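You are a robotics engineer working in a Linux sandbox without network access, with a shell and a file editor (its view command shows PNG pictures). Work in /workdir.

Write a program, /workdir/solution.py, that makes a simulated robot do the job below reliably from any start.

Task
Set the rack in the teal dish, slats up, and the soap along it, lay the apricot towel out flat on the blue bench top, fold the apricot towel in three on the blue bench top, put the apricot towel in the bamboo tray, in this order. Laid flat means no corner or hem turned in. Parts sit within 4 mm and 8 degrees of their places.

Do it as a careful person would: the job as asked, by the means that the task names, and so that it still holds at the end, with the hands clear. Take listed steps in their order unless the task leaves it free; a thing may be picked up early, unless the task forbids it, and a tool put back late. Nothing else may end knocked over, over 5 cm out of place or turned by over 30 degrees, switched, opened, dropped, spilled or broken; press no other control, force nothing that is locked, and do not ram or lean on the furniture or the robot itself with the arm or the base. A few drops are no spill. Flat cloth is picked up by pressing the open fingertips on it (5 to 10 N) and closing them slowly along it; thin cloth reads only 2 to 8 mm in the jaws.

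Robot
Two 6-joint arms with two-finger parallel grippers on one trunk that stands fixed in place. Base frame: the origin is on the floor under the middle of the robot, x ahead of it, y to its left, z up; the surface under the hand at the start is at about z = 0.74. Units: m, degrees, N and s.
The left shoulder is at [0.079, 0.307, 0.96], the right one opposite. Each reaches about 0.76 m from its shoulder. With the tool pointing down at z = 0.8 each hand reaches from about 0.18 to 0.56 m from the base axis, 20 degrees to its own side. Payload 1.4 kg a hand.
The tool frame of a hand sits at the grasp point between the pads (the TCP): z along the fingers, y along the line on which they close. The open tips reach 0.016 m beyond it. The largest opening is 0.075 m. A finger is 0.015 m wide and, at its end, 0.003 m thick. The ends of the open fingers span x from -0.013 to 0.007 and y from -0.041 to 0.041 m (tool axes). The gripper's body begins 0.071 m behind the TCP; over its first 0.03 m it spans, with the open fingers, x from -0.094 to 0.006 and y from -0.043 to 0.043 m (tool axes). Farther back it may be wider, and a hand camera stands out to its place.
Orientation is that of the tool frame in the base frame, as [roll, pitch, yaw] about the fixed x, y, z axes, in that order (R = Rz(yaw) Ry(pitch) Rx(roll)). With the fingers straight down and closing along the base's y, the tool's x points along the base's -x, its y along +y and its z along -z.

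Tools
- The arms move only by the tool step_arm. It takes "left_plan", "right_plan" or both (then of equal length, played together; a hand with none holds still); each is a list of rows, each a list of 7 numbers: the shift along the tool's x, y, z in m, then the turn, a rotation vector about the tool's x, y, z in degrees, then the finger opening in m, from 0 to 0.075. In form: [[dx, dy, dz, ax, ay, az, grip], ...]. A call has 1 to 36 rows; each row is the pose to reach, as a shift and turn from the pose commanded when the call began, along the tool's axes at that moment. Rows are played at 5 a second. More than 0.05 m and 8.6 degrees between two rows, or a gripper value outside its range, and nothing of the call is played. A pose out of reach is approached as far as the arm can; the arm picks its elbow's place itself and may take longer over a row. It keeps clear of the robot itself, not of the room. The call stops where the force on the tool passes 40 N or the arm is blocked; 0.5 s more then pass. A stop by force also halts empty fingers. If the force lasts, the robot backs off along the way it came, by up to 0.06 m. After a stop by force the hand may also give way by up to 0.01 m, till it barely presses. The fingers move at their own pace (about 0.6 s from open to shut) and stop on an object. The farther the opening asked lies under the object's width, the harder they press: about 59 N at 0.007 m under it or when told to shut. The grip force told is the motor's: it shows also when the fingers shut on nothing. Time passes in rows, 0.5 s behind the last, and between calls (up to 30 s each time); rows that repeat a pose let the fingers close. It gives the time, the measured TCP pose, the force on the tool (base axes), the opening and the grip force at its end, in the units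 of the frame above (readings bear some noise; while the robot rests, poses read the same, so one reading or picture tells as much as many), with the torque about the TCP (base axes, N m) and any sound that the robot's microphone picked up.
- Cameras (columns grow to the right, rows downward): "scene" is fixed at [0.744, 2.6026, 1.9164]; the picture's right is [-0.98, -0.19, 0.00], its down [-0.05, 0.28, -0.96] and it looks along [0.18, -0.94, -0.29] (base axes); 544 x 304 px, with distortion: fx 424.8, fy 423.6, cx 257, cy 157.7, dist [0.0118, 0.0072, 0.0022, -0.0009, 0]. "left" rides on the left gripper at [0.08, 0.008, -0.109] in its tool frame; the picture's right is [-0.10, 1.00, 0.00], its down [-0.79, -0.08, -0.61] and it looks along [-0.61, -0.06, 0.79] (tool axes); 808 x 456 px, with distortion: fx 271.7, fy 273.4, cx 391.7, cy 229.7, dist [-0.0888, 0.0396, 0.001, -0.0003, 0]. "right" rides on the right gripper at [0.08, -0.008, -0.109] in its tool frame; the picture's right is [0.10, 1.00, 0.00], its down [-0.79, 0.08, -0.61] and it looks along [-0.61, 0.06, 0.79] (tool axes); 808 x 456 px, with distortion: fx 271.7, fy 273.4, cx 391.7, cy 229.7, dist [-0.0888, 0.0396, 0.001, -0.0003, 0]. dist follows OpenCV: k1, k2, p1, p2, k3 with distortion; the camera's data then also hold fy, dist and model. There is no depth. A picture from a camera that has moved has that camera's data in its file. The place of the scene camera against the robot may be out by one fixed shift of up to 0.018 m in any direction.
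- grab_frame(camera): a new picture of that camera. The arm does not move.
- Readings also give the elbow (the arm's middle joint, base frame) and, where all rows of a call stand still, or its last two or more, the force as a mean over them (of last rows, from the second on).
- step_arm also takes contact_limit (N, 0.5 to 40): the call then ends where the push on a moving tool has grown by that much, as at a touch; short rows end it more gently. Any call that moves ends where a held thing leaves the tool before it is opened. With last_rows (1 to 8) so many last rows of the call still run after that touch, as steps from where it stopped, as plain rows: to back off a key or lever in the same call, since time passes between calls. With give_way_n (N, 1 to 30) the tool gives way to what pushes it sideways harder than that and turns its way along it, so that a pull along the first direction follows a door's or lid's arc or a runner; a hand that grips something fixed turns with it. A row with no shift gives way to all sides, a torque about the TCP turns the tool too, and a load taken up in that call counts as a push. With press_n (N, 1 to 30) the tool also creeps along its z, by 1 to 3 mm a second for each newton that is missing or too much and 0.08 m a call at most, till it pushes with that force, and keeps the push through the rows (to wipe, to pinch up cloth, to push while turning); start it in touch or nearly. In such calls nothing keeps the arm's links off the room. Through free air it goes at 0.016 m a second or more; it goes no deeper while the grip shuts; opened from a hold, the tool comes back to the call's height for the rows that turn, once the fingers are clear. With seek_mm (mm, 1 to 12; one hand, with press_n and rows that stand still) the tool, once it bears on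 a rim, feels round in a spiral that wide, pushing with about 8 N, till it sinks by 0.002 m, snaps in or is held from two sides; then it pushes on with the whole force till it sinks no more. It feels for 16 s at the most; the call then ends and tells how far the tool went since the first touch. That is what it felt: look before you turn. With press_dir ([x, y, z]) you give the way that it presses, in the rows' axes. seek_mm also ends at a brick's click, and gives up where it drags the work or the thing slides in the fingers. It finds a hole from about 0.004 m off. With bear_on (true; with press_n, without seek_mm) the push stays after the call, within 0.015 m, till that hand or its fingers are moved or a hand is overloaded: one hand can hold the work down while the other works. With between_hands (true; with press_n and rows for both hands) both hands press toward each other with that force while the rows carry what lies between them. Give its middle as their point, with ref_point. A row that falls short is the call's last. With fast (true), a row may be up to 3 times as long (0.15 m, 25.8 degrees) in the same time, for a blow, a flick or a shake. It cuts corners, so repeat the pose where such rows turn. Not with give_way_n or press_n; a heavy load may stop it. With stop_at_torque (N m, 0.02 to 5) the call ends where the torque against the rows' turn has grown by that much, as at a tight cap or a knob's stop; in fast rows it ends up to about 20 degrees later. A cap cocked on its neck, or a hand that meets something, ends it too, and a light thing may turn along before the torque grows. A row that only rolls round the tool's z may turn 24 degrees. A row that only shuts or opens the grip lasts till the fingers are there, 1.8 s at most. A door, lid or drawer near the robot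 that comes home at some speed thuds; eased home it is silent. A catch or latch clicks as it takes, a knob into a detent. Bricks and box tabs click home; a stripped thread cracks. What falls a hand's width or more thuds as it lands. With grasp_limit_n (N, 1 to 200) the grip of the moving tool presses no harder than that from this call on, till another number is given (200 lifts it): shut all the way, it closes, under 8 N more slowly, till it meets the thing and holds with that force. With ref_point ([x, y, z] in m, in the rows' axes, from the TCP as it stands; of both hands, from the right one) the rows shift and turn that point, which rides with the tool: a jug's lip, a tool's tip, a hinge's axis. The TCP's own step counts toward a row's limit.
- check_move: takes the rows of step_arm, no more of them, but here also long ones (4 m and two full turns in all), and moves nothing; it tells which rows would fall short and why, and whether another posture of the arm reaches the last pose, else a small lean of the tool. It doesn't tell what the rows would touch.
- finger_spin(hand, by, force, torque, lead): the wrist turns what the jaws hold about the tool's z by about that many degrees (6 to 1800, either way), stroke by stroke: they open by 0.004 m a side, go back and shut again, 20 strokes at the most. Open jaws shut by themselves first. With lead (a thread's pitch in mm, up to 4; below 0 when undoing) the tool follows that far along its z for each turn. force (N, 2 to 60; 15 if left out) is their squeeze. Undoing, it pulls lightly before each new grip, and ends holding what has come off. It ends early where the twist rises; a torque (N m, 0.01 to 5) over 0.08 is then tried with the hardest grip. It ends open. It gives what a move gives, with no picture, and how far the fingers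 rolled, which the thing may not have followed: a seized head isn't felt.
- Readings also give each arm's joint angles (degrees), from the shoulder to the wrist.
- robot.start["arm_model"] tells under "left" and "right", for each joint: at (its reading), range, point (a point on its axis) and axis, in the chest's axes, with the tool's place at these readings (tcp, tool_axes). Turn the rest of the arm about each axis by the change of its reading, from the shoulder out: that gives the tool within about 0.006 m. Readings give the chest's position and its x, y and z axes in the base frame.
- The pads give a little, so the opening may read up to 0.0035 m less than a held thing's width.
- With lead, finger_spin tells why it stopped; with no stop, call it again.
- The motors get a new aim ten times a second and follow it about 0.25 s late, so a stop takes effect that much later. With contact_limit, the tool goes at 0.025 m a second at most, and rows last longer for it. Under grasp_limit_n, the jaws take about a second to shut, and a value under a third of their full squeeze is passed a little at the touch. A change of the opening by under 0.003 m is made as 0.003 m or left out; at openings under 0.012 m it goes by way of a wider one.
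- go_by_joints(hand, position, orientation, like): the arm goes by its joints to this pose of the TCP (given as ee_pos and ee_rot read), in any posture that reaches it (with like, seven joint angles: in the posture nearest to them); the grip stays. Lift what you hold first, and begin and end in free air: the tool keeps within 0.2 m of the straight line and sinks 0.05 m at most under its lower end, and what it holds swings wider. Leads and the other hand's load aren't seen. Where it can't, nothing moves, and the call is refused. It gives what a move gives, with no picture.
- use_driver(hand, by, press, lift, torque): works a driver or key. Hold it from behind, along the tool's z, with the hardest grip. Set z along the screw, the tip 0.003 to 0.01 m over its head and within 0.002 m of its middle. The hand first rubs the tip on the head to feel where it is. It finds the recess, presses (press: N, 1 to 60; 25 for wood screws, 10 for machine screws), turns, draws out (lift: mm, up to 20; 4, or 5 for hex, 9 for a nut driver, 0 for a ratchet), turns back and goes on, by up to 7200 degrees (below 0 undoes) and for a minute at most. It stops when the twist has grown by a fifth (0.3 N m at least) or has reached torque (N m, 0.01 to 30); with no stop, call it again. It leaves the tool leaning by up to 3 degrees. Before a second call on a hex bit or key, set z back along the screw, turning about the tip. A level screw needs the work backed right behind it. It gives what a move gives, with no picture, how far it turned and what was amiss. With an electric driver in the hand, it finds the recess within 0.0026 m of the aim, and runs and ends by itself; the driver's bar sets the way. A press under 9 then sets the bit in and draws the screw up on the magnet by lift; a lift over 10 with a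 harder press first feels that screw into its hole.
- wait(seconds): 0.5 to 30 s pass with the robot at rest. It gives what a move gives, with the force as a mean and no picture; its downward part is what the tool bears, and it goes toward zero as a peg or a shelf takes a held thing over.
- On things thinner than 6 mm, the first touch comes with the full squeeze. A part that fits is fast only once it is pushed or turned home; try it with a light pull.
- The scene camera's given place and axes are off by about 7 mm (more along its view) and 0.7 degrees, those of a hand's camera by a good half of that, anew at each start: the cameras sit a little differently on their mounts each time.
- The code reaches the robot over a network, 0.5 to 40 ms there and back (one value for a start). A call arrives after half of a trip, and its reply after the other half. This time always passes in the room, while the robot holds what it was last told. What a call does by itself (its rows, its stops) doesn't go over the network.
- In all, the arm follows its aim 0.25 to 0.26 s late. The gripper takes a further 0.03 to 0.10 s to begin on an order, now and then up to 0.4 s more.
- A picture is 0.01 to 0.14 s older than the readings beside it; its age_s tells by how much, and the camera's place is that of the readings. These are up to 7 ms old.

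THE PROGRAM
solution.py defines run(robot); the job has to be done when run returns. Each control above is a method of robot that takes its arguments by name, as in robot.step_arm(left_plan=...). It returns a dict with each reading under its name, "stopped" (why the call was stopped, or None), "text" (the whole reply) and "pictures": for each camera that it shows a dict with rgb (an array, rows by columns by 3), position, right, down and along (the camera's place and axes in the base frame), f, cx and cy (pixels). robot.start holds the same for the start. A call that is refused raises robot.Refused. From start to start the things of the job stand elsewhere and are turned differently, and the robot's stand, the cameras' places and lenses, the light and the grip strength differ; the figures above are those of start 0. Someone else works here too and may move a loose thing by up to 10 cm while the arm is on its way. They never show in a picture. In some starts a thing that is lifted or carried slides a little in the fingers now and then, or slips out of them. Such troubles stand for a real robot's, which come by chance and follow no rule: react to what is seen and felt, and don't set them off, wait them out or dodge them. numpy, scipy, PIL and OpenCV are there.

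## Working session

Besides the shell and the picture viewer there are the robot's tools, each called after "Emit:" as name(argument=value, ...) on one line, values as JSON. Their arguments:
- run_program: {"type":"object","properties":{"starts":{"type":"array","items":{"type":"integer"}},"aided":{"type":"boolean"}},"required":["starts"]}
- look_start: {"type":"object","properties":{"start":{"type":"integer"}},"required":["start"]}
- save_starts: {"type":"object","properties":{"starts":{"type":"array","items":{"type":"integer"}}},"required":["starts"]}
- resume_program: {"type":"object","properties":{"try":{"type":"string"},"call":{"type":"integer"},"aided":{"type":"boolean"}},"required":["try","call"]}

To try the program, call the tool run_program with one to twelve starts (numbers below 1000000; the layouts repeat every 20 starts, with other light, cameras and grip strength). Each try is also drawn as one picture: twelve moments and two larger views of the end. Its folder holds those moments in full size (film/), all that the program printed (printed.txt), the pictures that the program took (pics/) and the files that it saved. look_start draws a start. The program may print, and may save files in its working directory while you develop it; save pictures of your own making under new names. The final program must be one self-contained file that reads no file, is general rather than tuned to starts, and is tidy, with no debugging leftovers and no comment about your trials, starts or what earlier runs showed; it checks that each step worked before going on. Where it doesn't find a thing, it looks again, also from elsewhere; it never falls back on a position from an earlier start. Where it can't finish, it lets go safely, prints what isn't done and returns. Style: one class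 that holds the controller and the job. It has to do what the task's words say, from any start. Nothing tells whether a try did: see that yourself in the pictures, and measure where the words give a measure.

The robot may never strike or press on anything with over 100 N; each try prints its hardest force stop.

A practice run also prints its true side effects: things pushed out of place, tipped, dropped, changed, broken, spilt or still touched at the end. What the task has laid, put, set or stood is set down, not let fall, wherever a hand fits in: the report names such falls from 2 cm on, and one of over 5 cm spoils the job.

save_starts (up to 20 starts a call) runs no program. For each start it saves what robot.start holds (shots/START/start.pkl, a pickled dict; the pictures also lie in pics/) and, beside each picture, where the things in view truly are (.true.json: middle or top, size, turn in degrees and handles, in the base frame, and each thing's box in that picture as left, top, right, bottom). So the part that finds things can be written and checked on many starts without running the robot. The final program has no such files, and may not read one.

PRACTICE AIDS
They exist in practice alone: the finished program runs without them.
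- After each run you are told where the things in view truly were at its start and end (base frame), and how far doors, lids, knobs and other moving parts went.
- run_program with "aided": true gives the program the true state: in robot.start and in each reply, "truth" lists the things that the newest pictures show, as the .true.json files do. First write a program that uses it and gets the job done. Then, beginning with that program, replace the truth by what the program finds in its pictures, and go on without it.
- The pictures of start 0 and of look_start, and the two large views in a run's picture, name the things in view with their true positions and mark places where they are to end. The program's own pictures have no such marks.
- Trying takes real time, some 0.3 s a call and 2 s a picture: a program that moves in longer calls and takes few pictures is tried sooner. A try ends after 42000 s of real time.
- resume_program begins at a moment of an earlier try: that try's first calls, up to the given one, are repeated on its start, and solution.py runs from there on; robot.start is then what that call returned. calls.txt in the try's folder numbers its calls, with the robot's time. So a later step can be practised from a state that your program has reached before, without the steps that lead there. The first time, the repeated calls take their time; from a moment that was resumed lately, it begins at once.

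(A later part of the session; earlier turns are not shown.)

View /tmp/z.png

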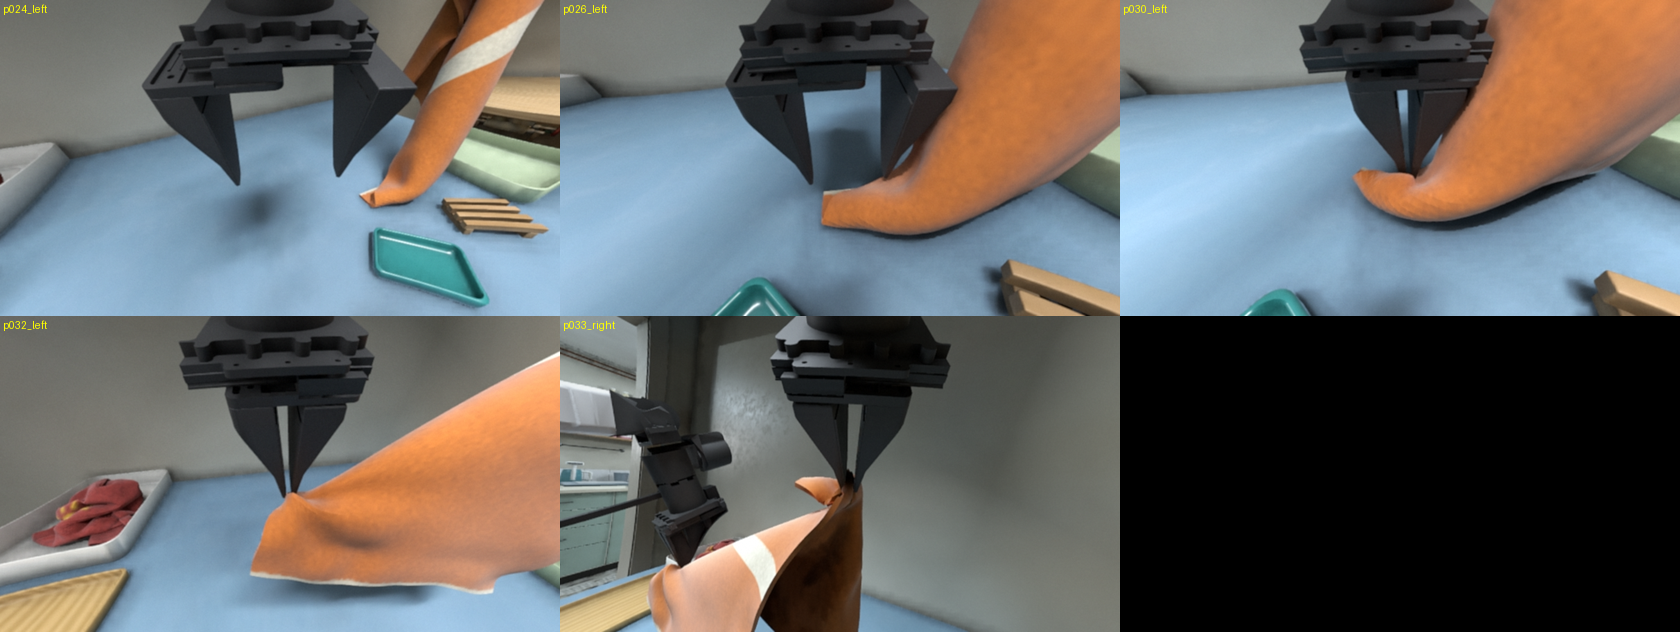

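```bash
cd /workdir/dev; ls -la; cat build.sh; wc -l part*.py; cat part0_head.py part1_motion.py
```

```text
total 220
drwxr-xr-x 3 agent agent  4096 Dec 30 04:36 .
drwxr-xr-x 7 agent agent  4096 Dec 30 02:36 ..
drwxr-xr-x 2 agent agent  4096 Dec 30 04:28 __pycache__
-rwxr-xr-x 1 agent agent   301 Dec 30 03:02 build.sh
-rw-r--r-- 1 agent agent  2122 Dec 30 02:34 common.py
-rw-r--r-- 1 agent agent 52488 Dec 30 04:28 core.py
-rw-r--r-- 1 agent agent   540 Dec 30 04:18 g_common.py
-rw-r--r-- 1 agent agent  4408 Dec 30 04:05 harness.py
-rw-r--r-- 1 agent agent  1994 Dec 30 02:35 kin.py
-rw-r--r-- 1 agent agent  3823 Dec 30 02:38 lab.py
-rwxr-xr-x 1 agent agent   272 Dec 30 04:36 last.sh
-rw-r--r-- 1 agent agent  1138 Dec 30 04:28 m.py
-rw-r--r-- 1 agent agent  1009 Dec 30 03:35 m_fric.py
-rw-r--r-- 1 agent agent  1243 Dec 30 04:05 m_g1.py
-rw-r--r-- 1 agent agent   458 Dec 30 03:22 m_parts.py
-rw-r--r-- 1 agent agent  1473 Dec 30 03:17 overlay.py
-rw-r--r-- 1 agent agent  5712 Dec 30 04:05 part0_head.py
-rw-r--r-- 1 agent agent  8560 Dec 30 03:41 part1_motion.py
-rw-r--r-- 1 agent agent 21661 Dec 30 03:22 part2_vision.py
-rw-r--r-- 1 agent agent 12253 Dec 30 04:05 part3_parts.py
-rw-r--r-- 1 agent agent  4259 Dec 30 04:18 part4_cloth.py
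-rw-r--r-- 1 agent agent    43 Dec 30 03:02 part9_tail.py
-rw-r--r-- 1 agent agent  1167 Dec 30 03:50 relook.py
-rw-r--r-- 1 agent agent  1531 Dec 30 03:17 replay0.py
-rw-r--r-- 1 agent agent  1397 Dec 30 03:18 replay1.py
-rw-r--r-- 1 agent agent  3194 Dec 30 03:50 shapefit.py
-rw-r--r-- 1 agent agent   580 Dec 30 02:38 sheet.py
-rw-r--r-- 1 agent agent  7235 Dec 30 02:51 study.py
-rw-r--r-- 1 agent agent  3396 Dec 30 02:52 study2.py
-rw-r--r-- 1 agent agent  2717 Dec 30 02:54 study3.py
#!/bin/bash
# build.sh [harness main file]  -> ../solution.py ; always writes core.py
cd /workdir/dev
cat part[0-9]*.py > core.py
if [ -n "$1" ]; then cat core.py harness.py $1 > ../solution.py; else cp core.py ../solution.py; fi
python3 -c "import ast;ast.parse(open('/workdir/solution.py').read())"
  133 part0_head.py
  171 part1_motion.py
  368 part2_vision.py
  224 part3_parts.py
   72 part4_cloth.py
    3 part9_tail.py
  971 total
"""Soap dish and guest towel job for a robot with two soft arms and hand cameras.

The arms' readings are some degrees and millimetres off, so every picture is also used to
refine a model of each arm and its camera against the bench's edges and the things on it.
All poses in the job are true poses in the base frame; the model turns them into readings.
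"""
from types import SimpleNamespace

import cv2
import numpy as np
from scipy.linalg import block_diag
from scipy.spatial.transform import Rotation

HANDS = ("left", "right")
SIDE = {"left": 1, "right": -1}
OTHER = {"left": "right", "right": "left"}

# The robot (m, degrees).
SHOULDER = {hand: np.array([0.06, 0.3 * SIDE[hand], 0.96]) for hand in HANDS}
UPPER_ARM, FOREARM, WRIST_DROP, SHOULDER_OUT = 0.264, (0.245, 0.06), 0.074, 0.02
WRIST_TO_TCP = np.array([-0.044, 0.0, -0.1663])
JOINT_LOW = np.array([-148.0, -88.0, 2.0, -88.0, 2.0, -118.0])
JOINT_HIGH = np.array([173.0, 118.0, 175.0, 88.0, 178.0, 118.0])
FRICTION = np.array([0.26, 0.72, 0.35, 0.2, 0.42, 0.31])  # how far each joint trails its aim
FULL_STRETCH = 0.512
DOWN = np.diag([-1.0, 1.0, -1.0])
TIP = np.array([-0.002, 0.0, 0.016])  # middle of the fingertips in the tool frame
CAMERA_BODY = np.array([0.087, 0.0, -0.118])
OPEN = 0.075

# The things: length, width, height (m).
TOP = 0.74
SIZE = {"bench": (0.69, 1.186, 0.036), "dish": (0.104, 0.064, 0.016), "rack": (0.09, 0.05, 0.022),
        "soap": (0.07, 0.044, 0.024), "tray": (0.329, 0.209, 0.02), "basket": (0.2, 0.2, 0.035)}
GRASP_HEIGHT, CARRY_HEIGHT = 0.0135, 0.042  # fingertips over a part's underside; a carried part over the bench
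SEAT = {"rack": 0.004, "soap": 0.026}  # height of each part's underside when it is in its place

# What is estimated: for each arm six joint offsets (degrees), the camera's shift (mm) and turn
# (degrees) on its mount, its lens scale (%) and centre (px); for each thing x, y (mm) and turn.
SLOT = {"left": slice(0, 15), "right": slice(15, 30), "bench": slice(30, 33), "dish": slice(33, 36),
        "tray": slice(36, 39), "rack": slice(39, 42), "soap": slice(42, 45)}
ARM_SPREAD = [0.9, 0.9, 0.9, 2.4, 1.5, 1.3, 2.8, 2.8, 2.8, 0.3, 0.3, 0.3, 1.2, 2.0, 2.0]
EDGE_NOISE = {"bench": 8.0, "tray": 8.0, "dish": 3.5, "rack": 3.5, "soap": 3.5}  # px
JOINT_PLAY = np.array([0.2, 0.2, 0.2, 0.45, 0.5, 0.45])


def rot(axis, degrees):
    """Rotation matrix about the base's x (0), y (1) or z (2)."""
    c, s = np.cos(np.radians(degrees)), np.sin(np.radians(degrees))
    i, j = (axis + 1) % 3, (axis + 2) % 3
    m = np.eye(3)
    m[i, i], m[i, j], m[j, i], m[j, j] = c, -s, s, c
    return m


def turn(vector):
    """Rotation matrix of a rotation vector in degrees."""
    return cv2.Rodrigues(np.radians(np.asarray(vector, float)))[0]


def turn_of(matrix):
    """Rotation vector in degrees of a rotation matrix."""
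    return Rotation.from_matrix(matrix).as_rotvec(degrees=True)


def unit(v):
    return np.asarray(v, float) / (np.linalg.norm(v) + 1e-12)


def heading(v):
    return float(np.degrees(np.arctan2(v[1], v[0])))


def wrap(degrees, period=360.0):
    return (degrees + period / 2) % period - period / 2


def at(point, height):
    """The point's x and y at a height over the bench top."""
    return np.array([point[0], point[1], TOP + height])


def facing(yaw, tilt=0.0, toward=None):
    """Tool orientation: camera looking along yaw, fingers leaning by tilt toward a heading."""
    toward = yaw if toward is None else toward
    return rot(2, toward) @ rot(1, -tilt) @ rot(2, yaw - toward) @ DOWN


def rounded(length, width, radius, z):
    """Points round a rectangle with rounded corners."""
    a = np.radians(np.arange(4)[:, None] * 90 + np.arange(0, 91, 30))
    x = np.array([[1], [-1], [-1], [1]]) * (length / 2 - radius) + radius * np.cos(a)
    y = np.array([[1], [1], [-1], [-1]]) * (width / 2 - radius) + radius * np.sin(a)
    return np.c_[x.ravel(), y.ravel(), np.full(x.size, z)]


def block(length, width, low, high):
    return np.array([[i * length / 2, j * width / 2, z] for i in (-1, 1) for j in (-1, 1) for z in (low, high)])


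# Points that span each thing's outline, from the middle of its underside (the bench: of its top).
SHAPE = {
    "bench": block(*SIZE["bench"][:2], -SIZE["bench"][2], 0.0),
    "dish": np.vstack([rounded(0.1041, 0.0641, 0.01, 0.014), rounded(0.1019, 0.0606, 0.0085, 0.0034)]),
    "rack": np.vstack([block(0.0892, 0.0496, 0.017, 0.022), block(0.077, 0.042, 0.0, 0.017)]),
    "soap": np.vstack([rounded(0.0696 - 2 * k, 0.0438 - 2 * k, 0.0074 - k, z) for k, dz in
                       ((0.0, 0.007), (0.001, 0.0035), (0.0035, 0.001), (0.0065, 0.0)) for z in (dz, 0.024 - dz)]),
    "tray": np.vstack([rounded(0.329, 0.209, 0.012, 0.02), rounded(0.321, 0.201, 0.012, 0.0)]),
}


class BenchJob:
    """The controller, the vision and the job."""

    def __init__(self, robot):
        self.robot = robot
        self.reading = dict(robot.start)
        self.grip = {hand: OPEN for hand in HANDS}
        self.mount = {}
        for hand in HANDS:
            picture = robot.start["pictures"][hand]
            place, axes = self.read_pose(hand)
            self.mount[hand] = (axes.T @ (picture["position"] - place), axes.T @ self.picture_axes(picture))
        self.state = np.zeros(45)
        self.covariance = np.diag(np.r_[ARM_SPREAD, ARM_SPREAD, [100.0, 100.0, 0.1], [300.0, 300.0, 90.0] * 4] ** 2)
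        self.play = {hand: np.zeros(6) for hand in HANDS}
        self.lead = {hand: np.zeros(6) for hand in HANDS}
        self.bench_colour = {}
        self.found, self.tips_known = set(), set()
        self.on_bench = {"dish", "tray", "rack", "soap"}
        self.rack_offset = np.zeros(3)
        self.done = []

    # ------------------------------------------------------------------ kinematics

    @staticmethod
    def forward(hand, q):
        """TCP pose at six joint angles."""
        axes = rot(2, -SIDE[hand] * q[0])
        place = SHOULDER[hand] + axes[:, 0] * SHOULDER_OUT
        for angle, link in ((q[1], (0, 0, UPPER_ARM)), (q[2] - 90, (FOREARM[0], 0, FOREARM[1])),
                            (q[3] - 90, (0, 0, -WRIST_DROP))):
            axes = axes @ rot(1, angle)
            place = place + axes @ link
        axes = axes @ rot(0, SIDE[hand] * (q[4] - 90)) @ rot(2, SIDE[hand] * q[5])
        return place + axes @ WRIST_TO_TCP, axes @ DOWN

    @staticmethod
    def inverse(hand, place, axes):
        """Joint angles for a TCP pose, and how far the arm is stretched for it."""
        wrist = place - axes @ DOWN @ WRIST_TO_TCP - SHOULDER[hand]
        swing = heading(wrist)
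        local = rot(2, -swing) @ axes @ DOWN
        pitch = np.arctan2(local[0, 2], local[2, 2])
        out = np.hypot(*wrist[:2]) - SHOULDER_OUT + WRIST_DROP * np.sin(pitch)
        up = wrist[2] + WRIST_DROP * np.cos(pitch)
        stretch, forearm = np.hypot(out, up), np.hypot(*FOREARM)
        bend = np.arccos(np.clip((stretch ** 2 - UPPER_ARM ** 2 - forearm ** 2) / (2 * UPPER_ARM * forearm), -1, 1))
        q2 = np.arctan2(out, up) - np.arctan2(forearm * np.sin(bend), UPPER_ARM + forearm * np.cos(bend))
        q3 = bend + np.arctan2(FOREARM[1], FOREARM[0])
        q5 = np.pi / 2 - SIDE[hand] * np.arcsin(np.clip(local[1, 2], -1, 1))
        q6 = SIDE[hand] * np.arctan2(local[1, 0], local[1, 1])
        return np.r_[-SIDE[hand] * swing, np.degrees([q2, q3, pitch - q2 - q3 + np.pi, q5, q6])], stretch

    def slack(self, hand, place, axes):
        """How much room the arm has left at a pose, in degrees or mm; below 0 it is out of reach."""
        q, stretch = self.inverse(hand, place, axes)
        q = q - self.offsets(hand)
        return min((q - JOINT_LOW).min(), (JOINT_HIGH - q).min(), (FULL_STRETCH - stretch) * 1000)

    def offsets(self, hand):
        return self.state[SLOT[hand]][:6] + self.play[hand]

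    def read_pose(self, hand):
        axes = Rotation.from_euler("xyz", self.reading[hand + "_ee_rot"], degrees=True).as_matrix()
        return np.array(self.reading[hand + "_ee_pos"], float), axes

    def joints(self, hand):
        return self.inverse(hand, *self.read_pose(hand))[0]

    def pose(self, hand):
        """Where the TCP truly is."""
        return self.forward(hand, self.joints(hand) + self.offsets(hand))

    def tip(self, hand):
        place, axes = self.pose(hand)
        return place + axes @ TIP

    def width(self, hand):
        return self.reading[hand + "_gripper_width"]

    # ------------------------------------------------------------------ motion

    def step(self, **arguments):
        reply = self.robot.step_arm(**arguments)
        self.reading.update(reply)
        return reply["stopped"]

    def between(self, hand, start, end, count):
        """Poses from start to end: in a straight line where the arm can follow that, else by its joints."""
        parts = np.arange(1, count + 1) / count
        line = [start[0] + (end[0] - start[0]) * t for t in parts]
        change = turn_of(end[1] @ start[1].T)
        q0, q1 = self.inverse(hand, *start)[0], self.inverse(hand, *end)[0]
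        by_joints = [self.forward(hand, q0 + (q1 - q0) * t) for t in parts]
        least = min(0.0, self.slack(hand, *start), self.slack(hand, *end)) - 1.0
        for way in ([(p, turn(change * t) @ start[1]) for p, t in zip(line, parts)],
                    [(p, pose[1]) for p, pose in zip(line, by_joints)]):
            if all(self.slack(hand, *pose) >= least for pose in way):
                return way
        return by_joints

    def follow(self, ways, pace=0.04, hold=0, **options):
        """Move hands together through equally many (place, axes, opening) each; None keeps a value."""
        last = {hand: self.pose(hand) for hand in ways}
        rows = {hand: [] for hand in ways}
        for goals in zip(*ways.values()):
            ends = {hand: (last[hand][0] if g[0] is None else np.asarray(g[0], float),
                           last[hand][1] if g[1] is None else g[1]) for hand, g in zip(ways, goals)}
            count = 1
            while True:
                legs = {hand: [last[hand]] + self.between(hand, last[hand], ends[hand], count) for hand in ways}
                excess = max(self.stride(a, b, pace, 7.5) for leg in legs.values() for a, b in zip(leg, leg[1:]))
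                if excess <= 1.0 or count > 100:
                    break
                count = max(count + 1, int(np.ceil(count * excess)))
            for hand, goal in zip(ways, goals):
                opening = self.grip[hand] if goal[2] is None else goal[2]
                rows[hand] += [(*pose, opening) for pose in legs[hand][1:]]
                self.grip[hand] = opening
            last = ends
        return self.play_rows({hand: rows[hand] + rows[hand][-1:] * hold for hand in ways}, **options)

    @staticmethod
    def stride(a, b, length, angle):
        """The step between two poses, as a share of the greatest one allowed."""
        return max(np.linalg.norm(b[0] - a[0]) / length, np.linalg.norm(turn_of(b[1] @ a[1].T)) / angle)

    def play_rows(self, rows, **options):
        """Send rows of true poses, with each joint's aim ahead of the joint by what its friction holds back."""
        aims, limits = {}, np.array([0.0495, 8.5]) * (3 if options.get("fast") else 1)
        for hand in rows:
            before, lead = self.joints(hand), self.lead[hand]
            aims[hand] = [(before + lead, rows[hand][0][2])]
            for place, axes, opening in rows[hand]:
                q = self.inverse(hand, place, axes)[0] - self.offsets(hand)
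                lead = np.clip(lead + 12 * (q - before), -FRICTION, FRICTION)
                aims[hand].append((q + lead, opening))
                before = q
        i = 1
        while i < len(next(iter(aims.values()))):
            if all(self.stride(self.forward(hand, aim[i - 1][0]), self.forward(hand, aim[i][0]), *limits) <= 1
                   for hand, aim in aims.items()):
                i += 1
            else:
                for aim in aims.values():
                    aim.insert(i, ((aim[i - 1][0] + aim[i][0]) / 2, aim[i][1]))
        for first in range(0, i - 1, 36):
            plans = {}
            for hand, aim in aims.items():
                p0, r0 = self.forward(hand, aim[first][0])
                poses = [(*self.forward(hand, q), opening) for q, opening in aim[first + 1:first + 37]]
                plans[hand + "_plan"] = [[float(v) for v in (*(r0.T @ (p - p0)), *turn_of(r0.T @ r), opening)]
                                         for p, r, opening in poses]
            stopped = self.step(**plans, **options)
            for hand, aim in aims.items():
                lead = aim[:first + 37][-1][0] - self.joints(hand)
                self.lead[hand] = np.zeros(6) if stopped else np.clip(lead, -FRICTION, FRICTION)
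            if stopped:
                return stopped
        return None

    def move(self, hand, place=None, axes=None, opening=None, **options):
        return self.follow({hand: [(place, axes, opening)]}, **options)

    def settle(self, hand, place, axes, within=0.001, tries=4):
        """Work a hand up to a pose against the joints' friction; its height may be off by twice as much."""
        for attempt in range(tries + 1):
            now = self.pose(hand)
            if np.linalg.norm((now[0] - place) * [1, 1, 0.5]) < within and self.stride(now, (now[0], axes), 1, 1.2) < 1:
                return True
            if attempt < tries:
                self.move(hand, place, axes, pace=0.012)
        return False

    def set_grip(self, hands, opening, rows=2, **options):
        for hand in hands:
            self.grip[hand] = opening
        return self.step(**{hand + "_plan": [[0.0] * 6 + [float(opening)]] * rows for hand in hands}, **options)

    def rise(self, hands, height):
        """Lift hands straight up until their tips are at least that high over the bench."""
        ways = {}
        for hand in hands:
            lack = TOP + height - self.tip(hand)[2]
            if lack > 0.005:
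                ways[hand] = [(self.pose(hand)[0] + [0, 0, lack], None, None)]
        if ways:
            self.follow(ways)

    @staticmethod
    def rest_pose(hand):
        return np.array([0.27, 0.4 * SIDE[hand], 0.98]), facing(0.0)
```

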